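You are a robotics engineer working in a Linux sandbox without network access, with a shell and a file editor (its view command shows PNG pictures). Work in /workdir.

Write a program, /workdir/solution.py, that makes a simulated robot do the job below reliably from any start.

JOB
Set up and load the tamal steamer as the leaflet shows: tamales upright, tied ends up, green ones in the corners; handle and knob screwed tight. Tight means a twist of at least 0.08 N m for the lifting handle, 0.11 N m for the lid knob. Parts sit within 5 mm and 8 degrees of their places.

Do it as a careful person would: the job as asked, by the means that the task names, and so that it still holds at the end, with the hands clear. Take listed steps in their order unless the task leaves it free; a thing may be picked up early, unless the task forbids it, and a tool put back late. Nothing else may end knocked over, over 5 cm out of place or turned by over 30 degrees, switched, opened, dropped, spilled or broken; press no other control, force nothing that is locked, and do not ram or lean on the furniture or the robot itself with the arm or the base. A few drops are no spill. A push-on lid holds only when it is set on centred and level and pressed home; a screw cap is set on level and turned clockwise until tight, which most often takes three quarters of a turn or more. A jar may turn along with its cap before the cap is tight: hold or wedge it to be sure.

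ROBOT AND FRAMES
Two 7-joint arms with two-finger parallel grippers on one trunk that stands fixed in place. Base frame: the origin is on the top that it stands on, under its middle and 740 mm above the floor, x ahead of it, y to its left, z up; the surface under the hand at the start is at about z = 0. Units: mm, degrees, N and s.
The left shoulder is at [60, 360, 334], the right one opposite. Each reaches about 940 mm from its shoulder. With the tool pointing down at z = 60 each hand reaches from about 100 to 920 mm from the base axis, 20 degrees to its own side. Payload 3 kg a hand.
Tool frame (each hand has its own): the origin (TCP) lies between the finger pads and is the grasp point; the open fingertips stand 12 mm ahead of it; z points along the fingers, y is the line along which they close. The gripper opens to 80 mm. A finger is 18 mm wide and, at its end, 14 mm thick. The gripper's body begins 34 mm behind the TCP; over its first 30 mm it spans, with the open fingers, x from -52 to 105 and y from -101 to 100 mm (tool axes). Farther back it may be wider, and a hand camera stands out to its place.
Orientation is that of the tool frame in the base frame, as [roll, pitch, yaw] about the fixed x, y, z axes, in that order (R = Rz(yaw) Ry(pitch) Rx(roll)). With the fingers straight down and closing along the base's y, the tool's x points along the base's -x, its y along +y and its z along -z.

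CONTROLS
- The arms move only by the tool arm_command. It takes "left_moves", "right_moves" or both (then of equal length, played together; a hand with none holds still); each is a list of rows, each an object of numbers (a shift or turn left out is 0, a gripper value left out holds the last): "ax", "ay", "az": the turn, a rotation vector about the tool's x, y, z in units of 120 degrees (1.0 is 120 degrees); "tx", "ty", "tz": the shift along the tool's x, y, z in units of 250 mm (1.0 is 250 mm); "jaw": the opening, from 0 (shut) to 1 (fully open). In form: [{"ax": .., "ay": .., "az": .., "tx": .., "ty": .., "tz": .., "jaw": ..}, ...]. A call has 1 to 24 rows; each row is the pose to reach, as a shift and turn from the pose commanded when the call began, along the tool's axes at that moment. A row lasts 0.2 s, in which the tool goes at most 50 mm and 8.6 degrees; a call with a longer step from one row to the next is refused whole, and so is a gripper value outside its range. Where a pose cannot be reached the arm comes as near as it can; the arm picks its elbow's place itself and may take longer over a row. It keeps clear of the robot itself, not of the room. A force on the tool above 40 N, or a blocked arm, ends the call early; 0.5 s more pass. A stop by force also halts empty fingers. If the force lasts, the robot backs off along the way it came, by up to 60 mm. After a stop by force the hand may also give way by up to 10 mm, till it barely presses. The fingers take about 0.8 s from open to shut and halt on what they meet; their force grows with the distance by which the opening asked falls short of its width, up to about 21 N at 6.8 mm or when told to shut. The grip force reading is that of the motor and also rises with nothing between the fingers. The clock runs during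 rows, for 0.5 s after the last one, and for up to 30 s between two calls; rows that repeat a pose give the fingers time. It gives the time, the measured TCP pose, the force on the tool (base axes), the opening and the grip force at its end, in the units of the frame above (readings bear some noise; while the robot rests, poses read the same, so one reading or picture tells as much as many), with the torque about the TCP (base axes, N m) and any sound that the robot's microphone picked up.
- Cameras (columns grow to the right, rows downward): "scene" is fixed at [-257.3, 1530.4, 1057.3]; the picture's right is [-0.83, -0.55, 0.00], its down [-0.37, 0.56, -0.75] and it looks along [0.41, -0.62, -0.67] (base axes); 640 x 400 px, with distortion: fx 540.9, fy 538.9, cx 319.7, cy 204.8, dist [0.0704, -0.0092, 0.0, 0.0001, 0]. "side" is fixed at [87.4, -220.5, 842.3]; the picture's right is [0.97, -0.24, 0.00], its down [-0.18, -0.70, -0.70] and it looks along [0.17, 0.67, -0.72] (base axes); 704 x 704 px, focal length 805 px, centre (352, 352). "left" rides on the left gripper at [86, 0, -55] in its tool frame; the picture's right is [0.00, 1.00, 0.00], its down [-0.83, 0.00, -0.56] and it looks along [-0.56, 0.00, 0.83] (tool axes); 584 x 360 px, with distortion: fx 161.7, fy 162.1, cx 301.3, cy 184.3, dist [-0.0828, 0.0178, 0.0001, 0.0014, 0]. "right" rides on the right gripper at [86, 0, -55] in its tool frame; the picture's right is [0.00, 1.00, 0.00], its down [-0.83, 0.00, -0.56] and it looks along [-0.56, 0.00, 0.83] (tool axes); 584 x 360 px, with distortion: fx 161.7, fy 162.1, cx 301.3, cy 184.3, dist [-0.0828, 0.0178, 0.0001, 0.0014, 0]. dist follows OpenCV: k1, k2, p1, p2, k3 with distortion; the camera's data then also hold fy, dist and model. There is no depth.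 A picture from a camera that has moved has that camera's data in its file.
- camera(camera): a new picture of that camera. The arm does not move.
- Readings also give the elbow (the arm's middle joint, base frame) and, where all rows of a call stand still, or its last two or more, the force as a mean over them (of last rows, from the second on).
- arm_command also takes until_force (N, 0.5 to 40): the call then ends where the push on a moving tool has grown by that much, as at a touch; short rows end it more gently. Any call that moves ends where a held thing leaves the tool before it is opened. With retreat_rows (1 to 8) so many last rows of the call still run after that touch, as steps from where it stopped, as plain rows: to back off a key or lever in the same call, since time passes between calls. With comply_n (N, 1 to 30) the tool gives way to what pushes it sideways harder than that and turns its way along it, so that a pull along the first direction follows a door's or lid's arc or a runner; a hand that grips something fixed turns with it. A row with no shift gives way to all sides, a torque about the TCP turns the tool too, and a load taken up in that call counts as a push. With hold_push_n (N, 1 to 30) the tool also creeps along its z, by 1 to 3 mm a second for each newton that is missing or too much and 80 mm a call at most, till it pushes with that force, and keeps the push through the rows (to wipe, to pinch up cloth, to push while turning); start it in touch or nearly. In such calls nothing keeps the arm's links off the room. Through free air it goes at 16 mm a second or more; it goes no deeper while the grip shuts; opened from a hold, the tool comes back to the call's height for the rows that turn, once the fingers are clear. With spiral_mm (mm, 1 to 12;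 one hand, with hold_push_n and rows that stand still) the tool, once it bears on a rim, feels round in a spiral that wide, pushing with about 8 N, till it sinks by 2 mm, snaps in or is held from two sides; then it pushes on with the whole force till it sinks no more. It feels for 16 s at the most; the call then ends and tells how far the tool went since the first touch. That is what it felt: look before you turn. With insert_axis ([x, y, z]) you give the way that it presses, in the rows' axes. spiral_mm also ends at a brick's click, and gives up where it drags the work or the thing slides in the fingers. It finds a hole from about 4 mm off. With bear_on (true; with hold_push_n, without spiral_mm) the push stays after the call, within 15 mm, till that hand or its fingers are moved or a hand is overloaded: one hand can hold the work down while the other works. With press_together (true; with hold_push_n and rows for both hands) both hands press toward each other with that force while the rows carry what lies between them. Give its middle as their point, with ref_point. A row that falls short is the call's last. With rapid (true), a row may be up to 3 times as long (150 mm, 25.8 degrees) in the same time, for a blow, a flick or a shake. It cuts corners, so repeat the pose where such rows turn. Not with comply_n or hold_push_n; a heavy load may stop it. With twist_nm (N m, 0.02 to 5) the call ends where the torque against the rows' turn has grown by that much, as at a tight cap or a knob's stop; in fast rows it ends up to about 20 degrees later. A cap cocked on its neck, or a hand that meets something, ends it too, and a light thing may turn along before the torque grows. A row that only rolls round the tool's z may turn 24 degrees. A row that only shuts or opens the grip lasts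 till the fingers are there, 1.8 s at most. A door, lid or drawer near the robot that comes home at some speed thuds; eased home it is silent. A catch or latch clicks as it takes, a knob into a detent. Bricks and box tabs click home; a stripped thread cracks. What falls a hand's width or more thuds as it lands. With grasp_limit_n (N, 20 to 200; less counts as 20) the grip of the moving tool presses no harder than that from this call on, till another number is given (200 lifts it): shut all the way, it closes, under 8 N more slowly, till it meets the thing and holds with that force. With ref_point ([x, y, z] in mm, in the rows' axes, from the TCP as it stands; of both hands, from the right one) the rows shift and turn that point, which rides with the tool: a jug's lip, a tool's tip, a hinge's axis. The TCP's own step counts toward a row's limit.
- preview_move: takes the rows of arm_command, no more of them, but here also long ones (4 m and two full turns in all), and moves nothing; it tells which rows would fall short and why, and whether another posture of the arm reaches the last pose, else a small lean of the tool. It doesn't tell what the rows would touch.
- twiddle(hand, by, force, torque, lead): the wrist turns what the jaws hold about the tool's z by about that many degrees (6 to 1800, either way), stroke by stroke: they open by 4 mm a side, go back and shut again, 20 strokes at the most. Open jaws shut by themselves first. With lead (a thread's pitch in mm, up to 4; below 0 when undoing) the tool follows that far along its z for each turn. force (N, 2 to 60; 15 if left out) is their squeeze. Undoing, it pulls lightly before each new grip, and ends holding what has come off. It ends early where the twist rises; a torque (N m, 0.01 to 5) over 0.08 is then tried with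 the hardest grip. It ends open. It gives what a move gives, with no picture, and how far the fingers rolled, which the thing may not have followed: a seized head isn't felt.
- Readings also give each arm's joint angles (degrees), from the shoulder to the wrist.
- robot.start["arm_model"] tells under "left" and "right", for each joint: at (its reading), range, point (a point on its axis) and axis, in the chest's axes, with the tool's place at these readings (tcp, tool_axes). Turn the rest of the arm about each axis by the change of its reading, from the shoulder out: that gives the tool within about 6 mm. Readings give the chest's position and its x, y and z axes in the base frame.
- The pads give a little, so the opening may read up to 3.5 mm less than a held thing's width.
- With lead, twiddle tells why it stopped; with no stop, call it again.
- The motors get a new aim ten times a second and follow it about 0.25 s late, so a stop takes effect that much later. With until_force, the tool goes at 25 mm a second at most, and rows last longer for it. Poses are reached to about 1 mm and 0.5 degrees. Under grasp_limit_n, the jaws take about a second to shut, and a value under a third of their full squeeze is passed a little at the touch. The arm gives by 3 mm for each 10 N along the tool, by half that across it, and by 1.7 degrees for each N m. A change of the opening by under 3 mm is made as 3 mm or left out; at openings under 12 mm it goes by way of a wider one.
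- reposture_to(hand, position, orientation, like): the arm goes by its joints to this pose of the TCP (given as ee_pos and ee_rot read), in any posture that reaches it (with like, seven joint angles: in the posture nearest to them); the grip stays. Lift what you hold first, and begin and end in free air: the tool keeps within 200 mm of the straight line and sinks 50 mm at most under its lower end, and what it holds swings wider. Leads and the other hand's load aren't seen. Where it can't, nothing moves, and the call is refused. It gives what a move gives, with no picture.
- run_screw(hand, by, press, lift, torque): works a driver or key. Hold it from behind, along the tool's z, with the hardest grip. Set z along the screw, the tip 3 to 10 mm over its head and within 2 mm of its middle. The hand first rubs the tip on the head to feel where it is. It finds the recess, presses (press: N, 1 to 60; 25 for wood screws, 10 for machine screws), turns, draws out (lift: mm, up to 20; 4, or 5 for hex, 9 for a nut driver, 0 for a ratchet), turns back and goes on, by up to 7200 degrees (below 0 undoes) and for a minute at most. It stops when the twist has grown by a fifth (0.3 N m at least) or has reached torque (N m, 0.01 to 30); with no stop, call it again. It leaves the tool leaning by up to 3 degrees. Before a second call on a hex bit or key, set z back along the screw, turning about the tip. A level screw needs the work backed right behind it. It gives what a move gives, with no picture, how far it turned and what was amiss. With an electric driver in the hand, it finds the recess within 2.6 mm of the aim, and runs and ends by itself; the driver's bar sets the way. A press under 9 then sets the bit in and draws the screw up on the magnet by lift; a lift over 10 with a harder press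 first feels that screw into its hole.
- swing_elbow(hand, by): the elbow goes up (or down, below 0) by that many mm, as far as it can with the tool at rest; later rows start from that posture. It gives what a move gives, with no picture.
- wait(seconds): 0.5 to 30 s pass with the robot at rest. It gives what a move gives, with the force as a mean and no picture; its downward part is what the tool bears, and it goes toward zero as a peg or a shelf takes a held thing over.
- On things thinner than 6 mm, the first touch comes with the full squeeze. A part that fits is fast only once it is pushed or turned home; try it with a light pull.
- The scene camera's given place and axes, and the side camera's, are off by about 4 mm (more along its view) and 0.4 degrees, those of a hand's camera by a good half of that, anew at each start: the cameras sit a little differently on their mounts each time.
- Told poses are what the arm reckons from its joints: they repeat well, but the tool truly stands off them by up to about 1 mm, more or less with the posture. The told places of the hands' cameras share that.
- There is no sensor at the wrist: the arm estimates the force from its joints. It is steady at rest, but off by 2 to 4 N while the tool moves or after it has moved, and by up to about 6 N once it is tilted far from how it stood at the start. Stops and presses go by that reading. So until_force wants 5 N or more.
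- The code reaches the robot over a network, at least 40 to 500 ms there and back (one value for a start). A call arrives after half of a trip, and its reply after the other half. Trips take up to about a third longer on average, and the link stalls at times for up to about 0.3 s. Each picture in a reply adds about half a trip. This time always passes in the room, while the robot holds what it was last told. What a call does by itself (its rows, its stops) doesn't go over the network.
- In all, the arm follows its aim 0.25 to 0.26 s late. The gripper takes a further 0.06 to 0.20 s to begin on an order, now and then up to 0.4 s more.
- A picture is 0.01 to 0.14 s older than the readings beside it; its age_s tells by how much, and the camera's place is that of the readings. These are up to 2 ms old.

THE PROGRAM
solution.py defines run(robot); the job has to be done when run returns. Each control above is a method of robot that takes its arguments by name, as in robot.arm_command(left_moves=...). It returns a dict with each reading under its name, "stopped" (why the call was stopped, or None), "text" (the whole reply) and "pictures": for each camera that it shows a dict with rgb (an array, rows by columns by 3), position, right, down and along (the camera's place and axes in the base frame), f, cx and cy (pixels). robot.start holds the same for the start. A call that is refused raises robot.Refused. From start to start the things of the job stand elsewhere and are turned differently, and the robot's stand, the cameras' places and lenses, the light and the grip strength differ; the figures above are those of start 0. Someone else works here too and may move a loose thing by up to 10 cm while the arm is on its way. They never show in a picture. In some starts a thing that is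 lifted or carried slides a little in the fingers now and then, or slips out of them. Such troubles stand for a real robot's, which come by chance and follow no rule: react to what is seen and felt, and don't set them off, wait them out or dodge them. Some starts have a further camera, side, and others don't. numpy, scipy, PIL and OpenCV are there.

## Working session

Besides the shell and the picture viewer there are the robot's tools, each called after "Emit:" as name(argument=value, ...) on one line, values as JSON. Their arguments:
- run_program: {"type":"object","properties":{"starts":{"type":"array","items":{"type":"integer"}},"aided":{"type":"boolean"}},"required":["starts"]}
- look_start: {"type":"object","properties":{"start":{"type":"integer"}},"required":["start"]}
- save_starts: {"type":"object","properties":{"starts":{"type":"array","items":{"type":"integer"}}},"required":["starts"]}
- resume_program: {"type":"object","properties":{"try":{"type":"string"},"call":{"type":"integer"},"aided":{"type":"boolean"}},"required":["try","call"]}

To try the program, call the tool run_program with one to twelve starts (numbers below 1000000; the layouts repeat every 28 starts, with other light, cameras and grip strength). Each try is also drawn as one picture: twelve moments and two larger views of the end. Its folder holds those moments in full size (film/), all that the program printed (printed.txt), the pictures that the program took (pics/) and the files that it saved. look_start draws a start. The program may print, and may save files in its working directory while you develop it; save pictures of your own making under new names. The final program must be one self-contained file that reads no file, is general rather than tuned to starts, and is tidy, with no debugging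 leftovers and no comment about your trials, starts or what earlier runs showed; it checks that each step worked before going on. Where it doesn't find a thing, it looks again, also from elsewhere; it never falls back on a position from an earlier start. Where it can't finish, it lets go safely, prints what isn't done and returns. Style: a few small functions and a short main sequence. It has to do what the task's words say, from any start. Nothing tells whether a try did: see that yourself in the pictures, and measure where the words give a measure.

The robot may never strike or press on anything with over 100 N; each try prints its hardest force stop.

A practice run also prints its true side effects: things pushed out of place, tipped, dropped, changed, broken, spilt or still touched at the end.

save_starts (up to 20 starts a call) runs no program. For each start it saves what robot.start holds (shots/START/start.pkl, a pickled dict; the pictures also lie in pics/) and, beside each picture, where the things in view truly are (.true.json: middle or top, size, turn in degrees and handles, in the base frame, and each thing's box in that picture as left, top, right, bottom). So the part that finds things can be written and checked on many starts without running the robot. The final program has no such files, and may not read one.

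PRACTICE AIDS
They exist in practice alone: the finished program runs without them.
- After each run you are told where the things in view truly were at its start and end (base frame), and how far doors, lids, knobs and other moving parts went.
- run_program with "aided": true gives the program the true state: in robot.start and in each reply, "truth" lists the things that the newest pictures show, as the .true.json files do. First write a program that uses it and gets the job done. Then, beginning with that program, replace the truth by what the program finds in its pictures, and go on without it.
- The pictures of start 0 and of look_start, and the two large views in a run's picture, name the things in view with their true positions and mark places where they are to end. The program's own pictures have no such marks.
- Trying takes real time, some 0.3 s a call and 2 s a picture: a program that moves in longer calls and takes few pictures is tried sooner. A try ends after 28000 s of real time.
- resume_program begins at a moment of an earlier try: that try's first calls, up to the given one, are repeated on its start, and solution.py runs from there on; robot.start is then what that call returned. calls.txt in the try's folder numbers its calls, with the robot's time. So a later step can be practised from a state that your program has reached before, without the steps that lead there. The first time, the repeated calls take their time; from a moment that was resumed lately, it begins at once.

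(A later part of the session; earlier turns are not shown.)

```bash
cd /workdir && cat src/see.py
```

```text
# Pictures

def ramp(value, zero, one):
    return np.clip((value - zero) / (one - zero), 0, 1)


def sample(image, pixels):
    pixels = np.asarray(pixels, np.float32).reshape(len(pixels), -1, 2)
    return cv2.remap(image, pixels, None, cv2.INTER_LINEAR, borderMode=cv2.BORDER_CONSTANT)


class View:
    """One picture of the hand camera, with colours relative to the table's."""

    def __init__(self, picture, tool, opening, mount, table):
        self.picture, self.tool = picture, tool
        self.matrix = np.array([[picture["f"], 0, picture["cx"]], [0, picture["fy"], picture["cy"]], [0, 0, 1.0]])
        self.remount(mount)
        self.r, self.g, self.b = cv2.split(np.float32(np.asarray(picture["rgb"]) / table))
        self.free = np.zeros_like(self.r)
        self.free[2:int(picture["cy"] + 0.72 * picture["fy"]), 2:-2] = 1
        for side in (1, -1):
            for part in FINGER:
                corners = self.project(tool[0] + ((part + [0, opening / 2, 0]) * [1, side, 1]) @ tool[1].T)
                cv2.fillConvexPoly(self.free, cv2.convexHull(np.int32(corners.round())), 0)

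    def remount(self, mount):
        told = np.array([self.picture[axis] for axis in ("right", "down", "along")], float)
        self.place = self.picture["position"] + mount[:3] @ told
        self.axes = Rotation.from_rotvec(mount[3:], degrees=True).as_matrix() @ told

    def flat(self, points):
        seen = (points - self.place) @ self.axes.T
        return np.clip(seen[..., :2] / np.maximum(seen[..., 2:], 1e-3), -4, 4)

    def project(self, points):
        x, y = np.moveaxis(self.flat(points), -1, 0)
        k1, k2, p1, p2, k3 = self.picture["dist"]
        rr = x * x + y * y
        gain = 1 + rr * (k1 + rr * (k2 + rr * k3))
        bent = [x * gain + 2 * p1 * x * y + p2 * (rr + 2 * x * x), y * gain + p1 * (rr + 2 * y * y) + 2 * p2 * x * y]
        return np.stack(bent, -1) * self.matrix.diagonal()[:2] + self.matrix[:2, 2]

    def plan(self, feature, centre, half, pitch=1.0):
        """The feature as seen from straight above on the level of centre, and the place of each cell."""
        ticks = np.arange(-int(half / pitch), int(half / pitch) + 1) * pitch
        points = np.stack(np.meshgrid(ticks, ticks, [0.0], indexing="ij"), -1)[:, :, 0] + centre[:3]
        return sample(feature, self.project(points)), points

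    def values(self, feature, points):
        return sample(feature, self.project(points))


def table_colour(view):
    colours = np.asarray(view.picture["rgb"])[view.free > 0]
    low, high = np.percentile(colours.sum(1), (55, 85))
    return np.median(colours[(colours.sum(1) >= low) & (colours.sum(1) <= high)], 0)


def ratio(low, high):
    return (low + 0.02) / (high + 0.02)


def blue(view):
    return ramp(ratio(view.r, view.b), 0.8, 0.55) * ramp(ratio(view.g, view.b), 1.0, 0.85)


def red(view):
    return ramp(ratio(view.g, view.r), 0.6, 0.45)


def green(view):
    leaf = ramp(ratio(view.r, view.g), 1.0, 0.88) * ramp(ratio(view.b, view.g), 0.9, 0.75)
    return cv2.morphologyEx(leaf, cv2.MORPH_CLOSE, np.ones((7, 7), np.uint8))


def yellowish(view):
    return ratio(view.g, view.r) - ratio(view.b, view.g)


def corn(view):
    hue, yellow = ratio(view.g, view.r), cv2.blur(yellowish(view), (3, 3))
    return ramp(yellow - np.percentile(yellow[view.free > 0], 60), 0.06, 0.11) * ramp(hue, 0.68, 0.75) * ramp(hue, 1.2, 1.1)


def wood(view):
    return ramp(ratio(view.b, view.r), 0.8, 0.65) * ramp(ratio(view.g, view.r), 0.92, 0.84) * (1 - red(view))


def brightness(view):
    return np.maximum(view.r, view.b) / np.percentile(view.g[view.free > 0], 75)


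def black(view):
    return ramp(brightness(view), 0.6, 0.4)


def glossy_black(view):
    sheen = ramp(brightness(view), 0.95, 0.8) * ramp(ratio(view.b, view.r), 1.02, 1.1)
    return np.maximum(black(view), sheen) * (1 - blue(view))


def soot(view):
    return ramp(view.g / np.percentile(view.g[view.free > 0], 75), 0.6, 0.22) * ramp(abs(view.r - view.b) / (view.g + 0.25), 0.32, 0.2)


def dark(view):
    return ramp(brightness(view), 0.8, 0.65)


def thin_dark(image, size):
    around = cv2.morphologyEx(image, cv2.MORPH_CLOSE, cv2.getStructuringElement(cv2.MORPH_ELLIPSE, (size, size)))
    return (around - image) / (around + 0.05)


def silvery(view):
    tint = cv2.blur(ratio(view.b, view.r), (3, 3))
    steel = np.maximum(ramp(tint, 1.02, 1.07), ramp(view.g, 0.85, 0.6)).clip(0.6) * ramp(tint, 0.75, 0.9) * ramp(tint, 3.0, 2.2)
    holes = cv2.morphologyEx(np.float32(thin_dark(view.g, 5) > 0.12), cv2.MORPH_CLOSE, np.ones((13, 13)))
    return steel * (1 - cv2.morphologyEx(holes, cv2.MORPH_OPEN, np.ones((13, 13))))


def dim(view):
    return -view.r


def unblue(view):
    return view.r - 0.3 * view.b


def leafy(view):
    return 2.5 * (2 * view.g - view.r - view.b)


def outline(view, solids, pose):
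    """Model points on the visible silhouette of convex solids, with their outward directions in the picture."""
    flats = [np.float32(view.flat(placed(solid, pose))) for solid in solids]
    orders = [cv2.convexHull(flat, returnPoints=False)[:, 0] for flat in flats]
    points, normals = [], []
    for k, solid in enumerate(solids):
        loop = solid[np.r_[orders[k], orders[k][0]]]
        length = np.r_[0, np.cumsum(np.linalg.norm(np.diff(view.project(placed(loop, pose)), axis=0), axis=1))]
        marks = np.arange(0, length[-1], max(1.5, length[-1] / 300))
        here, ahead = (np.stack([np.interp(marks + d, length, c) for c in loop.T], 1) for d in (0, 0.3))
        pixels = view.project(placed(here, pose))
        along = view.project(placed(ahead, pose)) - pixels
        keep = sample(view.free, pixels)[:, 0] > 0.99
        for other in set(range(len(solids))) - {k}:
            hull = flats[other][orders[other]]
            keep &= [cv2.pointPolygonTest(hull, tuple(p), True) < -0.004 for p in view.flat(placed(here, pose))]
        points.append(here[keep])
        normals.append((along[:, ::-1] * [1, -1] / (np.linalg.norm(along, axis=1, keepdims=True) + 1e-9))[keep])
    return np.vstack(points), np.vstack(normals)


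def steepest_drop(feature, pixels, normals, reach):
    offsets = np.arange(-reach, reach + 0.1, 0.25)
    rays = pixels[:, None] + offsets[:, None] * normals[:, None]
    drop = sample(feature, rays - 0.75 * normals[:, None]) - sample(feature, rays + 0.75 * normals[:, None])
    best = np.argmax(drop * np.exp(-0.5 * (offsets / reach) ** 2), 1)
    weight = np.maximum(drop, 0) ** 3 * (abs(offsets - offsets[best, None]) <= 1.25) + 1e-12
    return (weight * offsets).sum(1) / weight.sum(1), drop[np.arange(len(drop)), best]


def fit(views, edge, solids, pose, free=(0, 1), reaches=(7, 4, 2.5)):
    """Lays a model's silhouette on the places where the edge feature drops. Gives the pose and the share that agrees."""
    pose, free, features = np.array(pose, float), list(free), [edge(view) for view in views]
    for reach in reaches:
        outlines = [outline(view, solids, pose) for view in views]
        if min(len(points) for points, _ in outlines) < 20:
            return pose, 0.0

        def pixels():
            return [view.project(placed(points, pose)) for view, (points, _) in zip(views, outlines)]

        def misses(values):
            pose[free] = values[1:]
            return ((np.vstack(pixels()) - before) * np.vstack(normals)).sum(1) + values[0] - offset

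        before, normals, guess = np.vstack(pixels()), [normal for _, normal in outlines], np.r_[0, pose[free]]
        offset, drop = np.hstack([steepest_drop(*ray, reach) for ray in zip(features, pixels(), normals)])
        sure = ramp(drop, 0.02, max(0.05, np.median(drop)))
        best = least_squares(lambda v: np.r_[sure * misses(v), 2 * v[0], 0.02 * (v - guess)], guess, loss="cauchy", f_scale=reach / 6)
        agreed = np.mean((abs(misses(best.x)) < 1.2) & (drop > 0.03))
    return pose, agreed


def template(solid_list, yaw, pitch):
    """Weights that reward a band inside a model's outline, seen from above, and punish one outside it."""
    half = int(max(np.linalg.norm(solid[:, :2], axis=1).max() for solid in solid_list) / pitch) + 8
    shape = np.zeros((2 * half + 1, 2 * half + 1), np.uint8)
    for solid in solid_list:
        corners = placed(solid, [0, 0, 0, yaw])[:, 1::-1] / pitch + half
        cv2.fillConvexPoly(shape, cv2.convexHull(np.int32(corners.round())), 1)
    inside, outside = (cv2.distanceTransform(side, cv2.DIST_L2, 3) for side in (shape, 1 - shape))
    inside, outside = (inside > 1) & (inside < 9), (outside > 1) & (outside < 6)
    return inside / inside.sum() - outside / outside.sum()


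def candidates(view, thing, near, half, pitch=2.0):
    """Poses at which the thing's colour fills its outline, the best first."""
    mask, points = view.plan(thing.colour(view) * view.free, at(near, near[2] + thing.level), half + 110, pitch)
    scores = np.array([cv2.filter2D(mask, -1, template(thing.rough, yaw, pitch), borderType=cv2.BORDER_CONSTANT) for yaw in thing.yaws])
    best = scores.max(0) * (np.abs(points[..., :2] - near[:2]).max(2) <= half)
    for _ in range(8):
        cell = np.unravel_index(np.argmax(best), best.shape)
        if best[cell] < 0.4:
            return
        yield np.r_[at(points[cell], near[2]), thing.yaws[np.argmax(scores[(slice(None), *cell)])]]
        best[np.linalg.norm(points - points[cell], axis=2) < 42] = 0


def find_all(view, thing, near, half):
    """Poses at which the thing's outline fits the picture and each of its solids shows its colour."""
    free = (0, 1, 3) if len(thing.yaws) > 1 else (0, 1)
    colour, found = thing.colour(view), []
    for guess in candidates(view, thing, near, half):
        pose, agreed = fit([view], thing.edge, thing.solids, guess, free)
        filled = min(view.values(colour, placed((solid + solid.mean(0)) / 2, pose)).mean() for solid in thing.solids)
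        if agreed > thing.agreement and filled > 0.55 and all(apart(pose, other) > 30 for other in found):
            found.append(pose)
    return found


def find_tamales(view, near, half, colour):
    """The middles of the tamales of that colour, with x toward the tuft."""
    lying = find_all(view, tamal(colour, False), at(near, 24), half + 40)
    upright = [pose for pose in find_all(view, tamal(colour, True), at(near, 0), half) if all(apart(pose, other) > 65 for other in lying)]
    return [np.r_[pose, 0, 0] for pose in lying] + [np.r_[at(pose, 49), -90, -90, 0] for pose in upright]


def find_tamal(view, near, half, colour):
    return min(find_tamales(view, near, half, colour), key=partial(apart, near), default=None)


def stands(pose):
    return pose[4] < -60


def refine_tamal(views, pose):
    """Two views give a tamal's height and the tilt of a lying one."""
    edge, free = (yellowish, (0, 1, 2)) if stands(pose) else (leafy, (0, 1, 2, 3, 4))
    return fit(views, edge, LYING, pose, free, (7, 5, 3, 2.5))[0]


def plumb_lean(view, colour):
    """The tool's lean at which a tamal that may have sagged in the fingers hangs plumb, from where its base shows."""
    angles, (pos, rot) = np.arange(-10, 80), view.tool
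    rims = np.array([box((10, 10), (-8, 8), (89, 89), 4) @ (rot @ turn("y", angle)).T for angle in angles])
    covered = np.cumsum(view.values(colour(view), pos + rims).mean(1) - 0.4)
    if covered.max() < 4 or np.argmax(covered) == len(angles) - 1:
        raise Trouble("the tamal does not hang in the fingers as it should")
    return -float(angles[np.argmax(covered)])


def find_pot(view, near, half):
    """The pot's middle from its rim, and its yaw from its two grips."""
    bars = np.array([[side * x, y, 81.4] for side in (1, -1) for x, y in [(120, -14), (120, 0), (120, 14), (111, 27), (111, -27)]])
    lines = thin_dark(view.r, 11) * view.free
    for pose in [near] * (len(near) == 4) + list(candidates(view, POT, at(near, 0), half)):
        pose = fit([view], dim, POT.rough, pose)[0]
        match = [view.values(lines, placed(bars, np.r_[pose[:3], yaw])).mean() for yaw in range(-90, 90)]
        pose, agreed = fit([view], dim, POT.solids, np.r_[pose[:3], np.argmax(match) - 90], (0, 1, 3), (4, 2.5, 2.5))
        if max(match) > 0.25 and agreed > 0.5:
            return pose
    return None


def find_lid(view, near, half):
    """The lid by its outline and its bare boss; from close by, the boss gives the middle."""
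    for pose in find_all(view, LID, near, half):
        if view.values(blue(view), placed(circle(4, 58), pose)).mean() < 0.6 < view.values(blue(view), placed(circle(25, 53), pose)).mean():
            centre, agreed = fit([view], unblue, BOSS, pose, reaches=(6, 3, 2))
            return centre if agreed > 0.6 else pose
    return None


def find_leaflet(view, near, half):
    """The near corner of the leaflet's foot, from the blue disc that is printed there."""
    places = at(near, 33) + box((-half, half), (-half, half), (0, 0), 4)
    inside, outside = (view.values(blue(view), places[:, None] + circle(radius, 0, 16) @ turn("y", -59).T).mean(1) for radius in (20, 33))
    return places[np.argmax(inside - outside)] - [20, 85, 33] if max(inside - outside) > 0.7 else None


def stands_free(view, pose, radius, z):
    return view.values(black(view) + 1 - view.free, placed(circle(radius, z), pose)).mean() < 0.4


def find_handle(view, near, half):
    """The handle in its wooden socket, or right where it is expected."""
    for pose in find_all(view, HANDLE, at(near, 0), half):
        in_socket = view.values(wood(view), placed(circle(15, 8), pose)).mean() > 0.25 and apart(pose, SHOULDER) > 300
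        if stands_free(view, pose, 26, 68) and (in_socket or half < 150 and apart(pose, near) < 15):
            return pose
    return None


def find_knob(view, near, half):
    knobs = find_all(view, KNOB, near, half)
    return next((pose for pose in knobs if stands_free(view, pose, 34, 20) and view.values(blue(view), placed(circle(24, 20), pose)).mean() < 0.2), None)


def find_stand(view, near, half):
    """The middle of the two red dividers in their stand."""
    for pose in candidates(view, RED_PAIR, at(near, 0), half):
        pose, agreed = fit([view], RED_PAIR.edge, RED_PAIR.solids, pose, (0, 1, 3), (10, 7, 4, 2.5))
        if agreed > 0.4:
            return pose
    return None


def find_top_edge(view, near, silver):
    """A standing divider seen from right above: a bright line with two slots, or a red line with two ends."""
    feature = view.g if silver else view.r - view.g
    stations, across = np.arange(-40, 41, 2.0) * (1 if silver else 1.6), np.arange(-12, 12.1, 0.25)
    grid = np.stack(np.meshgrid(stations, across, [0.0], indexing="ij"), -1)[:, :, 0]
    strip = view.values(feature, placed(grid, near))
    ridge = cv2.blur(strip, (9, 1)) - np.maximum(*(np.roll(cv2.blur(strip, (9, 1)), shift, 1) for shift in (14, -14)))
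    offsets = across[16:-16][np.argmax(ridge[:, 16:-16], 1)]
    line = least_squares(lambda v: v[0] + v[1] * stations - offsets, [np.median(offsets), 0], loss="cauchy", f_scale=0.4)
    if np.mean(abs(line.fun) < 1) < 0.7:
        return None
    pose = np.r_[placed(np.array([0, line.x[0], 0]), near), near[3] + np.degrees(line.x[1])]
    ticks, shifts = np.arange(-100, 100.1, 0.25), np.arange(-14, 14.01, 0.1)
    profile = cv2.GaussianBlur(view.values(feature, placed(np.outer(ticks, [1, 0, 0]), pose)), (1, 9), 0)[:, 0]
    level = np.log(np.maximum(profile, 0) + 0.1)
    marks = [(19, 0.5), (23.5, -1), (28, 0.5)] if silver else [(75, 1), (77, -1)]
    score = sum(weight * np.interp(shifts + side * x, ticks, level) for x, weight in marks for side in (1, -1))
    if score.max() < 0.25:
        return None
    weight = np.maximum(score - 0.7 * score.max(), 0) * (abs(shifts - shifts[np.argmax(score)]) < 2.5)
    return np.r_[pose[:3] + heading(pose[3]) * np.average(shifts, weights=weight), pose[3]]


def guess_rack(view, near, half):
    """The pose and apparent scale at which the rack's rings of holes cover most dark spots."""
    grey, points = view.plan(view.g, near, half + 75)
    spots = view.plan(view.free, near, half + 75)[0] * thin_dark(grey, 9)
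    options = []
    for scale in np.arange(0.92, 1.07, 0.02):
        radius = np.hypot(*np.mgrid[-75:76, -75:76]) / scale
        kernel = np.cos((radius - 21.2) * 2 * np.pi / 13.7) * (radius > 14.4) * (radius < 69.2)
        score = cv2.filter2D(spots, -1, kernel, borderType=cv2.BORDER_CONSTANT)
        options.append((score.max(), scale, np.argmax(score)))
    _, scale, cell = max(options)
    poses = [np.r_[points.reshape(-1, 3)[cell], yaw] for yaw in range(180)]
    return max(poses, key=lambda p: sample(spots, (placed(scale * HOLES, p) - points[0, 0])[:, 1::-1]).sum()), scale


def find_rack(view, near, half):
    """The rack's pose, with the numbers and the pixels of the holes that were seen."""
    pose, scale = guess_rack(view, near, half)
    values = np.r_[pose[[0, 1, 3]], scale]
    patch = box((-4, 4), (-4, 4), (0, 0), 0.5)
    patch = patch[np.linalg.norm(patch, axis=1) < 4.2]

    def holes(v):
        return placed(v[3] * HOLES, [v[0], v[1], near[2], v[2]])

    for _ in range(3):
        cells = holes(values)[:, None] + patch
        grey = view.values(view.g, cells)
        weight = np.maximum(np.percentile(grey, 45, axis=1, keepdims=True) - grey, 1e-6)
        found = (cells * weight[..., None]).sum(1) / weight.sum(1)[:, None]
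        good = (grey.min(1) < 0.94 * np.percentile(grey, 75, axis=1)) & (view.values(view.free, cells).min(1) > 0.99)
        if good.sum() < 30:
            return None
        values = least_squares(lambda v: (holes(v) - found)[good].ravel(), values, loss="cauchy", f_scale=0.4).x
    good &= np.linalg.norm(holes(values) - found, axis=1) < 1.2
    pose[[0, 1, 3]] = values[:3]
    return (pose, good, view.project(found[good])) if good.sum() >= (50 if half > 150 else 30) else None


def rack_pose(view, near, half):
    sighting = find_rack(view, near, half)
    return sighting and sighting[0]


def solve_mount(views, sightings):
    """The camera's error on its mount that makes all sightings of the rack agree."""
    pose = sightings[-1][0]

    def misses(values):
        holes = placed(HOLES, [values[6], values[7], pose[2], values[8]])
        errors = [0.3 * values[:3], 3 * values[3:6]]
        for view, (own, good, pixels) in zip(views, sightings):
            view.remount(values[:6])
            twin = holes if np.cos(np.radians(own[3] - pose[3])) > 0 else 2 * holes.mean(0) - holes
            errors.append((view.project(twin[good]) - pixels).ravel())
        return np.concatenate(errors)

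    best = least_squares(misses, np.r_[np.zeros(6), pose[[0, 1, 3]]], loss="soft_l1", f_scale=0.3)
    return best.x[:6], np.median(abs(misses(best.x)))


def behind_pot(view, points, pot):
    share = (98 - points[..., 2:]) / (view.place[2] - points[..., 2:])
    inside = [np.linalg.norm((p - pot[:3])[..., :2], axis=-1) < 93 for p in (points, points + share * (view.place - points))]
    return (share[..., 0] > 0) & (inside[0] != inside[1])


def facing(view, poses):
    """Axes for a turned part: z is its own, x lies across the line of sight, and y shows in the picture the same way as z."""
    axis, sight = turn("ZYX", poses[:, 3:])[..., 2], poses[:, :3] - view.place
    across = np.cross(axis, sight)
    across /= np.linalg.norm(across, axis=1, keepdims=True)
    return np.stack([across, np.cross(axis, across) * np.sign((axis * sight).sum(1, keepdims=True)), axis], 1)


def match(views, layers, stray, poses, margin, pot):
    """How well each pose puts the thing's edges where its colour ends, and its marks on narrow streaks."""
    probes, own = np.vstack([stray.marks, stray.edges]), turn("ZYX", poses[:, 3:]).transpose(0, 2, 1)
    total, count, edge = 0, 1, np.arange(len(probes)) >= len(stray.marks)
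    for view, layer in zip(views, layers):
        axes = facing(view, poses) if stray.turned else own
        points, out = probes[:, :3] @ axes + poses[:, None, :3], probes[:, 3:] @ axes
        deep, inner, outer = (view.values(layer, points + way * out) for way in (
            np.where(edge, -7 - margin, -5)[:, None], np.where(edge, -margin, 0)[:, None], np.where(edge, margin, 5)[:, None]))
        step, inside, across = (np.linalg.norm((one - other)[..., :3], axis=2) for one, other in [(inner, outer), (inner, deep), (deep, outer)])
        plain = 0.2 * (1 - outer[..., 3]) + 0.8 * np.tanh(4 * step) * (1 - 0.7 * np.tanh(3 * inside))
        border = inner[..., 3] * (deep[..., 3] * (1 - 0.5 * outer[..., 3]) * np.tanh(step / 1.5) if stray.turned else plain)
        streak = np.tanh(4 * (np.minimum(step, inside) - across).clip(0))
        seen = view.values(view.free, points) * ~behind_pot(view, points, pot)
        total, count = total + seen * np.where(edge, border, streak), count + seen
    streaks = (total / count)[:, ~edge].sum(1) / 2 * (margin < 4 or stray.turned)
    sunk = np.minimum(poses[:, 2] + (own[..., 2] @ stray.body[::3].T).min(1), 0)
    return (total / count)[:, edge].mean(1) * (1 + streaks) * (1 + 0.06 * stray.turned * own[:, 2, 2]) + 0.05 * sunk


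def find_stray(views, stray, near, pot, possible):
    """The pose of a thing that may lie anyhow, and its match: many unlike guesses are improved by ever smaller random steps."""
    layers = [np.dstack([np.log(np.dstack([view.r, view.g, view.b]) + 0.1), stray.colour(view)]) for view in views]
    random = np.random.default_rng()
    poses = np.r_[at(near, 50), 0, 0, 0] + random.uniform(-1, 1, (32000, 6)) * [130, 130, 50, 90, 40, 90]
    for margin, keep in zip(np.geomspace(10, 2.3 if stray.turned else 1.3, 32), np.geomspace(1200, 8, 32).astype(int)):
        scores = match(views, layers, stray, poses, margin, pot) * possible(poses)
        poses = poses[np.argsort(-scores)]
        cells = np.c_[poses[:, :5] // 20, poses[:, 5] % 180 // 45]
        best = poses[np.sort(np.unique(cells, axis=0, return_index=True)[1])[:keep]]
        sizes = np.linspace(0, margin, 1000 // keep + 3)[:, None, None] * [1, 1, 1, 1, 1, 2.5]
        poses = np.vstack([*(best + sizes * random.normal(size=(len(sizes), *best.shape))), best + [0, 0, 0, 0, 0, 180]])
    return best[0], scores.max()


# The parts, in millimetres

BOARD, RACK_TOP, RACK_SEAT, LID_SEAT = 14.0, 20.2, 24.4, 90.0
Thing = namedtuple("Thing", "solids rough level colour edge yaws agreement", defaults=[[0], 0.6])

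FINGER = [box((-10, 10), (-1, 16), (-10, 13)), np.vstack([box((-11, 11), (0, 20), (-8, -4)), box((-14, 14), (10, 44), (-34, -30))])]
HOLES = np.vstack([circle(21.2 + 13.7 * ring, 0, 10 + 6 * ring) for ring in range(4)])
POT_BODY = [lathe((90, 2), (94.2, 96.4), (91.8, 98.8), count=96)]
POT_GRIPS = [tube([side * x0, y0, 81.4], [side * x1, y1, 81.4], 3.3) for side in (1, -1)
             for x0, y0, x1, y1 in [(95, 27.5, 112, 27.5), (95, -27.5, 112, -27.5), (120, -19.5, 120, 19.5)]]
LID_SOLIDS = [lathe((86, 0), (96, 8.4), (96, 11.4)), lathe((85.3, 12), (85.3, 42.8), (10, 54))]
BOSS = [lathe((8.7, 56.2), (8.7, 58.2)), lathe((2.2, 55), (2.2, 68))]
HANDLE_HEAD = [lathe((11.7, 55.5), (11.7, 72.4), (8.7, 76))]
KNOB_SOLIDS = [lathe((10.7, 0), (10.7, 14)), lathe((16.5, 15.4), (16.5, 26), (15, 27.5))]
RED_PLATES = [box((-76, 76), (y - 1.5, y + 1.5), (25, 60)) for y in (-17, 17)]
UPRIGHT = [lathe((15.8, 0), (18.1, 5), (18.6, 42), (17.8, 57), (15.8, 67), (8.4, 79), count=24, flatten=0.85),
           lathe((8.4, 79), (13, 97.5), count=24, flatten=0.82)]
LYING = [solid[:, ::-1] + [-49, 0, 0] for solid in UPRIGHT]

HAND = np.vstack([box((-32, 32), (-101, 101), (-100, -34), 8.5), box((-52, -32), (-20, 20), (-90, -38), 8.5),
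                  box((69, 116), (-21, 21), (-86, -43), 8.5), lathe(*[(50, z) for z in range(-290, -99, 19)])])
FINGER_CORE = np.vstack([box((-9, 9), (0, 14), (-26, 9), 8), box((-11, 11), (14, 28), (-34, -26), 8)])
ROOM = [circle(102, 450) + at(SHOULDER, 0), box((WALL - 15, 1200), (-400, 1200), (0, 900))]
POT_ROOM = [tube(one, other, 2.5) for one, other in zip(circle(93, 101), np.roll(circle(93, 101), 1, 0))]
POT_ROOM += [circle(92, RACK_SEAT), circle(12, 120), box((95, 124), (-31, 31), (0, 90)), box((-124, -95), (-31, 31), (0, 90))]
LEAFLET = [box((0.6 * z + 6, 300), (-4, 600), (z, z + 5)) for z in range(0, 450, 5)]
STAND = [box((-56, 56), (-102, 34), (0, 6)), box((-56, -40), (-102, 34), (0, 22)), box((40, 56), (-102, 34), (0, 22))]
SOCKET = [box((-17, 17), (-17, 17), (0, 24))]
TAMAL_ROOM = [tube([x, 0, 0], [x, 0, 0], radius) for x, radius in [(-32, 18), (-5, 18), (16, 15), (38, 12)]]

POT = Thing(POT_BODY + POT_GRIPS, POT_BODY, 97, blue, dim)
LID = Thing(LID_SOLIDS, LID_SOLIDS[1:], 43, blue, dim)
HANDLE = Thing(HANDLE_HEAD, HANDLE_HEAD, 68, dark, dim)
KNOB = Thing(KNOB_SOLIDS, KNOB_SOLIDS, 22, glossy_black, dim)
FITTED_KNOB = Thing(KNOB_SOLIDS, KNOB_SOLIDS, 22, lambda view: 1 - blue(view), lambda view: -blue(view))
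RED_PAIR = Thing(RED_PLATES, [np.vstack(RED_PLATES)], 55, red, lambda view: view.r - 1.5 * view.g, range(-90, 90, 6))


# For a thing that may lie anyhow: edges and marks are points with the way across them; grips are a point, the axis to close
# along (on a turned part, across), the width and the slack in degrees; within `topple` degrees of upright it can be let go.
Stray = namedtuple("Stray", "colour body edges marks grips enough topple turned", defaults=[0, False])


def divider(silver):
    half = 84.5 if silver else 76
    stations = np.linspace(-half + 10, half - 10, 9)
    edges = [[x, 27 * side, 0, 0, side, 0] for x in stations for side in (1, -1)]
    edges += [[half * side, y, 0, side, 0, 0] for y in (-18, -6, 6, 18) for side in (1, -1)]
    slots = [[x, y, 0, 1, 0, 0] for x in (-23.5, 23.5) for y in (6, 13, 20)]
    grips = [([x, 0, 0], 1, 54, 16) for x in stations] + [([x, y, 0], 2, 3, 40) for x in stations[::2] for y in (-17, 17)]
    return Stray(silvery if silver else red, box((-half, half), (-27, 27), (0, 0), 6), edges, slots, grips, 0.4)


def rim(radius, z, end, angles):
    """Edges of a turned part's upper (1) or lower (-1) end, at these angles to either side of its middle."""
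    ways = [(side * np.sin(angle), end * np.cos(angle)) for angle in np.radians(angles) for side in (1, -1)]
    return [[radius * x, radius * y, z, x, y, y] for x, y in ways]


STRAY_HANDLE = Stray(soot, lathe((8, -64), (8, -56), (5.5, -45), (5.5, -25), (11.7, -10), (11.7, 0), (11.7, 10), count=12),
                     rim(11.2, 8.5, 1, (18, 54)) + rim(11.7, 4, 1, [90]) + rim(11.7, -10, -1, [50]) + rim(11.7, -6, -1, [90]),
                     [[0, 0, z, 2.2, 0, 0] for z in (-58, -44, -30, -19)], [([0, 0, 0], 2, 23.3, 4), ([0, 0, -30], 2, 11, 30)], 0.88, 6, True)
STRAY_KNOB = Stray(soot, lathe((10.7, -21), (10.7, -12), (16.5, -6), (16.5, 6), count=12),
                   rim(16.2, 5.5, 1, (15, 45, 80)) + rim(16.5, -5.6, -1, (55, 85)) + rim(10.7, -21, -1, (20, 60)) + rim(10.7, -15, -1, [90]),
                   np.zeros((0, 6)), [([0, 0, 0], 2, 32.5, 10), ([0, 0, -15], 2, 21.4, 15)], 0.4, 22, True)
STRAY_LID = Stray(blue, lathe((86, 0), (96, 10), (85, 26), (85, 43), (60, 46), (35, 50), (9, 54), count=36),
                  rim(85.3, 43, 1, (10, 30, 50, 70)) + rim(96, 9, -1, (10, 30, 50, 70)),
                  [[0, 0, 57, *3 * heading(angle)] for angle in range(0, 180, 30)], [([0, 0, 71.5], 2, 5.2, 5)], 0.7, 6, True)


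def tamal(colour, upright):
    if upright:
        return Thing(UPRIGHT, UPRIGHT, 60, colour, yellowish, [20, 70], 0.4)
    return Thing(LYING, LYING, 3, colour, leafy, range(-180, 180, 10))
```

```bash
cd /workdir && sed -n 1,360p src/job.py
```

```text
# Finding, fetching and fitting

VANTAGES = [((330, 800, 400), -90), ((480, 260, 360), 0), ((290, 680, 340), 0), ((330, 280, 380), 0), ((430, 560, 400), 0),
            ((420, 880, 400), 0)]
CORNERS = [(190, 700), (200, 920), (450, 930), (560, 680), (330, 300)]
WAYS = [(0, 30), (0, 35), (0, 40), (0, 45), (0, 25), (0, 10), (0, 0), (180, 0), (180, 15), (180, 30), (180, 45)]
AROUND = sorted(product((0, -2, 2, -4, 4, -6, 6), (0, -1.5, 1.5)), key=lambda shift: np.hypot(shift[0] / 2, shift[1]))


def relief(site, others=()):
    """The heights of what is known to stand on the table, a little widened, on a grid of millimetres."""
    things = [(ROOM, np.zeros(3)), (POT_ROOM, site.pot), (LEAFLET, site.leaflet), (STAND, site.stand), (LID_SOLIDS, site.lid),
              (SOCKET, site.socket), *[([divider(silver).body], pose) for (silver, _), pose in site.dividers.items()], *others]
    solids = [placed(solid, pose) for model, pose in things if pose is not None for solid in model]
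    heights = np.zeros((1800, 1800), np.float32)
    for solid in sorted(solids, key=lambda solid: solid[:, 2].max()):
        cv2.fillConvexPoly(heights, cv2.convexHull(np.int32(solid[:, :2].round()) + 500), float(solid[:, 2].max()))
    return cv2.dilate(heights, np.ones((7, 7)))


def buried(heights, points):
    x, y = np.clip(np.int32(points[:, :2]) + 500, 0, 1799).T
    return points[:, 2] < heights[y, x]


def has_room(heights, pos, attitude, opening, fold=320):
    """Whether the hand can stand there, within reach, clear of the arm itself and of what is on the table."""
    axes, finger = tool_axes(*attitude), FINGER_CORE + [0, opening / 2, 0]
    if not fold < np.linalg.norm(pos - 213 * axes[:, 2] - SHOULDER) < 770 or abs(attitude[0] - bearing(pos) + 45) > 150:
        return False
    return not any(buried(heights, pos + part @ axes.T).any() for part in (finger, finger * [1, -1, 1], HAND))


def seek(arm, finder, level, first):
    for camera, yaw in VANTAGES[first:] + VANTAGES[:first]:
        pose = finder(arm.look_down(camera, yaw), at(camera, level), 330)
        if pose is not None:
            return pose
    raise Trouble("it is nowhere to be seen")


def close_in(arm, finder, pose, hover, jaw=80, above=210):
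    """Looks from the hovering pose, or from beside it, until the thing stays where it was last seen."""
    asides = [(0, 0, 0), (0, -25, 15), (-20, 20, 35)]
    for _ in range(6):
        pos, *attitude = hover(pose)
        arm.travel(pos + asides[0], *attitude, jaw=jaw, above=above)
        found = finder(arm.look(), pose, 110)
        note("close", found)
        if found is None:
            asides.pop(0)
        elif apart(found, pose) < 5:
            return found
        else:
            pose = found
        if not asides:
            break
    raise Trouble("it was lost from sight")


def take(arm, pos, width, yaw, lean=0.0, room=20):
    arm.jaws(width + room)
    arm.travel(pos + 22 * UP, yaw, lean)
    arm.reach_round(pos)
    if not max(0.45 * width, width - 3.5) < arm.jaws(0) < width + 3.5:
        raise Trouble("the grip missed")
    arm.hold()
    arm.strength = arm.read("grip_force")


def seat(arm, pos, yaw, clear, slack, shifts=((0, 0),), lean=0.0, step=3):
    """Lowers what is held from `clear` above pos; where it catches, it tries again a little aside."""
    for along, across in shifts:
        aim = pos + along * heading(yaw) + across * heading(yaw + 90)
        arm.travel(aim + clear * UP, yaw, lean)
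        arm.lower(aim, step, force=6)
        if arm.goal[2] < pos[2] + slack:
            return
        arm.rise(pos[2] + clear)
    raise Trouble("it does not go into its place")


def inspect(arm, site):
    """Looks down on the pot, each try from another side, and notes where it stands now."""
    view = arm.look_down(at(site.pot, 270 if site.lid is None else 330) + 15 * heading(90 + 100 * site.tries), 90)
    pot = find_pot(view, site.pot, 110) if site.lid is None else None
    note("pot", pot)
    site.pot = site.pot if pot is None else pot
    return view


def twist_felt(arm, **options):
    """The mean torque about the tool while it turns clockwise by small steps."""
    readings = []
    for _ in range(6):
        arm.send([{"az": 2 / 120}, {"az": 4 / 120}], **options)
        readings.append(arm.read("torque")[2])
    return np.mean(readings)


def stroke(arm, centre, yaw, width, feel):
    """Grips, turns clockwise under a light press and lets go. With feel, it gives the torque that stopped the turn."""
    arm.travel(centre, yaw, jaw=width + 10, above=centre[2])
    if abs(arm.jaws(0) - width) > 3.5:
        raise Trouble("the grip missed")
    stopped = arm.send([{"az": 15 * k / 120} for k in range(1, 16)], hold_push_n=12, twist_nm=0.25 if feel else 0.4)
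    torque = twist_felt(arm, hold_push_n=12) if feel and stopped else 0.0
    arm.send([{"tz": -3.5 / 250}])
    arm.release()
    torque -= twist_felt(arm) if feel and stopped else 0.0
    arm.adopt(yaw - 140)
    note("stroke", stopped, torque, arm.goal, arm.yaw)
    arm.move(centre, yaw, 0, 0)
    return torque


def thread_on(arm, stud, width):
    """Feels the stud's top with the rim of what is held, lowers the bore over it and gives the first turn."""
    yaw = bearing(stud) + 90
    arm.travel(stud + 5.5 * heading(yaw + 90) + 14 * UP, yaw)
    arm.lower(at(arm.goal, stud[2]), step=2, force=6)
    top = at(stud, arm.goal[2])
    arm.rise(top[2] + 6)
    seat(arm, top - 11 * UP, yaw, 17, 7.8, AROUND, step=2)
    stroke(arm, arm.goal, yaw, width, False)


def recover(arm):
    """Puts what is still held back where it was taken from, lets go and rises."""
    if arm.taken_at:
        pos, yaw, lean, *_ = arm.taken_at
        with suppress(Trouble):
            arm.travel(pos + 60 * UP, yaw, lean, above=235)
            seat(arm, pos + UP, yaw, 30, 10, AROUND[:5], lean)
        if arm.taken_at and arm.goal[2] > pos[2] + 11:
            arm.lower(at(arm.goal, pos[2]))
    arm.release()
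    arm.rise(235)


# Things that fell

def vacant(site, stray, poses):
    """Which of these poses lie neither on the leaflet, nor where a divider is known to stand, nor in a pot too narrow."""
    upright = abs(np.cos(np.radians(poses[:, 5]))) < 0.35
    taken = [upright & (np.linalg.norm(poses[:, :3] - pose[:3], axis=1) < 25) for pose in site.dividers.values()]
    if site.leaflet is not None:
        taken.append((poses[:, 0] > site.leaflet[0] - 15 + 0.6 * poses[:, 2]) & (poses[:, 1] > site.leaflet[1]))
    taken.append((apart(poses.T, site.pot) < 70) & (poses[:, 2] < 85) & (stray is STRAY_LID))
    return ~np.any(taken, 0)


def look_round(arm, site, stray, near):
    """Takes pictures from all round a place. Gives how well the thing shows in them, and its pose."""
    heights, views, yaws = relief(site), [], (0, -90) if near[0] < 470 and near[1] < 850 else (-90, -150)
    for offset in [*circle(110, 270, 7), 240 * UP]:
        cameras = [(at(near, 0) + offset + 35 * heading(yaw), yaw) for yaw in yaws]
        usable = [(camera, yaw) for camera, yaw in cameras if has_room(heights, overhead(camera, yaw)[0], (yaw, OVERHEAD), 80)]
        with suppress(Trouble):
            views += [arm.look_down(camera, yaw, above=170) for camera, yaw in usable[:1]]
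    pose, score = find_stray(views, stray, near, site.pot, partial(vacant, site, stray)) if views else (near, 0)
    note("stray", pose, score, len(views))
    return score / stray.enough, pose


def locate(arm, site, stray, places):
    """Searches one place after another until the thing shows well, or else settles for a fair likeness."""
    sightings = []
    for near in places:
        score, pose = look_round(arm, site, stray, near)
        if score > 0.6 and apart(pose, near) > 60:
            score, pose = look_round(arm, site, stray, pose)
        if score > 1:
            return pose
        sightings += [(score, pose)] * int(score > 0.75)
    if not sightings:
        raise Trouble("it is nowhere to be seen")
    return max(sightings, key=lambda sighting: sighting[0])[1]


def ways_to_pick(heights, stray, pose):
    """Poses and openings in which the fingers close about squarely on a thing that lies anyhow, the plainest first."""
    attitudes = np.array(list(product(bearing(pose) + np.arange(-189, 100, 6), (-20, -10, 0, 15, 30, 45), range(-45, 46, 9))))
    axes, body, options = tool_axes(*attitudes.T), placed(stray.body, pose), []
    for point, across, width, slack in stray.grips:
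        way = turn("ZYX", pose[3:])[:, across] @ axes
        askew = abs(np.degrees(np.arccos(np.minimum(abs(way[:, 1]), 1))) - 90 * stray.turned)
        costs = 60 * askew / slack + slack + abs(attitudes[:, 1:]).sum(1) / 2 + abs(point[0]) / 3 + 200 * stray.turned * way[:, 2]
        for k, depth, room in product(np.flatnonzero(askew < slack), (0, 7, 11), (22, 12)):
            pos = placed(np.array(point), pose) - (depth - width / 2 * abs(way[k, 2]) * (not stray.turned)) * axes[k, :, 2]
            options.append((costs[k] + 2 * depth - room, k, pos, width + room))
    for _, k, pos, opening in sorted(options, key=lambda option: option[0]):
        x, y, z = abs(((body - pos) @ axes[k] - [0, 0, 14]).clip(None, [500, 500, 0])).T
        touched = (x < 12) & (y > opening / 2 - 2) & (z > 0) | (x < 120) & (y < 105) & (z > 40)
        if not touched.any() and all(has_room(heights, pos - back * axes[k, :, 2], attitudes[k], opening) for back in (0, 20, 45)):
            yield pos, attitudes[k], opening


def way_to_drag(heights, stray, pose):
    """Where the shut fingertips press on it, and the least obstructed shift after which it can be picked up."""
    body = placed(stray.body, pose)
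    shifts = [length * heading(pose[3] + angle) for length in (50, 85) for angle in range(0, 360, 30)]
    shifts.sort(key=lambda shift: sum(buried(heights, body + share * shift + 8 * UP).mean() for share in (0.3, 0.6, 1)))
    attitudes = product(wrap(pose[3] + np.arange(0, 360, 15), bearing(pose) - 45), (0, 15, 30, 45), (0, 15, -15, 30, -30))
    points = [placed(np.array(point), pose) + 13 * UP for point, *_ in sorted(stray.grips, key=lambda grip: np.linalg.norm(grip[0]))]
    presses = [(pos, attitude) for attitude in sorted(attitudes, key=lambda way: np.hypot(*way[1:])) for pos in points
               if has_room(heights, pos, attitude, 0)]
    for shift in sorted(shifts[:8], key=lambda shift: not any(ways_to_pick(heights, stray, pose + np.r_[shift, 0, 0, 0]))):
        for pos, attitude in presses:
            if all(has_room(heights, pos + share * shift, attitude, 0) for share in (1, 0.6, 0.3)):
                return pos, attitude, shift
    raise Trouble("the hand has no room where it lies")


def drag(arm, pos, attitude, shift):
    arm.travel(pos + 28 * UP, *attitude, jaw=0)
    arm.lower(pos - 15 * UP, step=3, force=6)
    rows = [arm.row(arm.pos + share * shift, arm.rot) for share in np.linspace(-0.1, 1, 24).clip(0)]
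    arm.send(rows, hold_push_n=10, insert_axis=(-arm.rot[2]).tolist())
    arm.send([arm.row(arm.pos + 8 * UP, arm.rot)])
    arm.adopt()
    arm.rise(150)


def way_to_lay(heights, stray, spot, held, axis, yaw):
    """The tool's pose in which the held points stand on the spot, or else lie there, a turned part with its head to the robot."""
    def unrest(attitude):
        axes = tool_axes(*attitude)
        slant, away = np.degrees(np.arccos(axes[2] @ axis)), axes[0] @ axis
        return round(slant - 100 if slant < stray.topple else abs(slant - 80) + 9 * away if stray.turned else np.ptp(held @ axes[2]))

    yaws = (-25, -55, 0, -180) if stray.turned else wrap(yaw + np.array([0, 30, -30]), -110, 180)
    for attitude in sorted(product(yaws, range(-51, 46, 3), [0] if stray.turned else range(-30, 31, 10)), key=unrest):
        points = held @ tool_axes(*attitude).T
        pos = at(spot - points.mean(0), 2 - points[:, 2].min())
        if has_room(heights, pos + 4 * UP, attitude, 80):
            return pos, attitude
    raise Trouble("there is no room to lay it down")


def lay_aside(arm, heights, stray, pose, spot, pos, attitude, opening):
    """Picks a thing up that way and puts it on the spot."""
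    axes, yaw = tool_axes(*attitude), attitude[0] - pose[3]
    place, posture = way_to_lay(heights, stray, spot, (placed(stray.body, pose) - pos) @ axes, turn("ZYX", pose[3:])[:, 2] @ axes, yaw)
    note("lay", place, np.array(posture))
    arm.travel(pos - 45 * axes[:, 2], *attitude, jaw=opening)
    arm.lower(pos + 2 * axes[:, 2], step=3, force=6)
    if arm.jaws(0, limit=30) > 1:
        arm.taken_at = (place, *posture)
        arm.move(at(arm.goal, pos[2] + 60), step=6)
        arm.travel(place + 30 * UP, *posture, above=290)
        arm.lower(place - 10 * UP, step=3, force=6)
    arm.release(22)
    arm.move(arm.goal - 30 * arm.rot[:, 2])
    arm.rise(150)


def bare_spot(arm, site):
    if site.spot is None:
        choose_spot(site, seek(arm, partial(loose_tamales, colour=green, site=site), BOARD, 1))
    return site.spot + [55, 0, 0]


def retrieve(arm, site, stray, ready):
    """Brings a thing that fell to the bare spot, as often as it takes for it to be ready. Gives its pose."""
    spot = bare_spot(arm, site)
    places = [place for place in (arm.let_go, (site.pot + site.stand) / 2, site.stand, site.pot, spot, *CORNERS) if place is not None]
    before = SHOULDER
    for _ in range(7):
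        pose = locate(arm, site, stray, places)
        if placed(stray.body, pose)[:, 2].min() < 6 and ready(pose, apart(pose, spot) < 80):
            return pose
        others = [(thing.solids, other) for thing in (LID, KNOB) for other in find_all(arm.view, thing, at(pose, 0), 220)]
        heights = relief(site, [(solids, other) for solids, other in others if apart(other, pose) > 25 + 40 * (stray is STRAY_LID)])
        stuck = apart(pose, before) < 15 and apart(pose, spot) > 80
        way, before = None if stuck else next(ways_to_pick(heights, stray, pose), None), SHOULDER if stuck else pose
        note("pick", *(way or ()))
        try:
            drag(arm, *way_to_drag(heights, stray, pose)) if way is None else lay_aside(arm, heights, stray, pose, spot, *way)
        except Trouble as trouble:
            print(f"Trouble with what fell: {trouble}.")
            recover(arm)
        places.insert(0, arm.goal if way is None or apart(arm.goal, spot) > 150 else spot)
    raise Trouble("it could not be picked up")


def find_upright(arm, site, finder, stray, vantage):
    """Where a turned part stands. After a failed try it may have fallen, and is then first stood up."""
    if site.tries in (1, 2, 4):
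        return at(retrieve(arm, site, stray, lambda pose, on_spot: tilt(pose) < (45 if on_spot else 2 * stray.topple - 6)), 0)
    return seek(arm, finder, 0, vantage)


def park(helper):
    helper.travel(np.array([420.0, -360.0, 380.0]), above=380)


def hand_over(arm, site, silver):
    """The right hand takes a fallen divider by its long edges and holds it upright, for the left to take by its top."""
    pose = retrieve(arm, site, divider(silver), lambda pose, on_spot: on_spot and pose[2] < 8 and abs(wrap(pose[3] - 85, 0, 180)) > 21)
    yaw = wrap(pose[3] + 180 * (silver != (abs(wrap(pose[5])) < 90)), 85)
    helper, meeting = site.helper, np.array([500.0, 100.0, 270.0])
    arm.travel(at(site.pot, 390), above=390)
    try:
        helper.travel(at(pose, 30) - 40 * heading(yaw), yaw, jaw=74, above=270)
        helper.lower(at(helper.goal, 8), step=2, force=6)
        if abs(helper.jaws(0, limit=30) - 53) > 3:
            raise Trouble("the grip missed")
        helper.hold()
        helper.travel(meeting, above=270)
        helper.move(bank=90)
        arm.move(meeting + [76, 10, 120])
        take(arm, meeting + [76, 10, 32.5], 2.6, 0, room=12)
        helper.release(14)
        helper.move(meeting - [0, 80, 0])
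    finally:
        if helper.taken_at:
            arm.jaws(30)
            arm.travel(at(site.pot, 390), above=390)
        recover(helper)
        park(helper)


# Rack, handle and dividers

def calibrate(arm, site):
    """Measures the table's colour and the camera's true place on the hand, with the rack's holes as a pattern."""
    rack = close_in(arm, rack_pose, seek(arm, rack_pose, RACK_TOP, 0), lambda pose: (at(pose, 105), -90))
    views = []
    for pose in [(at(rack, 105), -90), (at(rack, 105), 90), (at(rack, 105), 0), overhead(at(rack, 215), 0)]:
        arm.travel(*pose, above=105)
        views.append(arm.look())
    sightings = [find_rack(view, rack, 30) for view in views]
    mount, miss = solve_mount(views, sightings) if all(sightings) else (None, np.inf)
    note("mount", mount, miss)
    if miss > 0.25:
        raise Trouble("the pictures of the rack do not agree")
    arm.mount, arm.table = mount, table_colour(views[-1])
    site.pot = seek(arm, find_pot, 0, 2)
    site.leaflet = find_leaflet(arm.look_down(at(site.pot, 330) - [0, 120, 0], 90), site.pot[:3] + [220, -150, 0], 160)
    note("leaflet", site.leaflet)
    site.stand = close_in(arm, find_stand, seek(arm, find_stand, 0, 0), lambda pose: overhead(at(pose, 250), 0))
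    site.dividers = {key: upright(divider_slot(site, *key)) for key in product((True, False), (-1, 1))}


def place_rack(arm, site):
    rack = close_in(arm, rack_pose, seek(arm, rack_pose, RACK_TOP, 0), lambda pose: (at(pose, 100), 0), 40)
    take(arm, at(rack, 55), 5.2, 0)
    site.bare = rack
    seat(arm, at(site.pot, 66), 0, 100, 12, AROUND, step=5)
    arm.release(16)


def rack_seated(view, site):
    site.rack = rack_pose(view, at(site.pot, RACK_SEAT), 12)
    note("rack", site.rack)
    return site.rack is not None and apart(site.rack, site.pot) < 14


def start_handle(arm, site):
```

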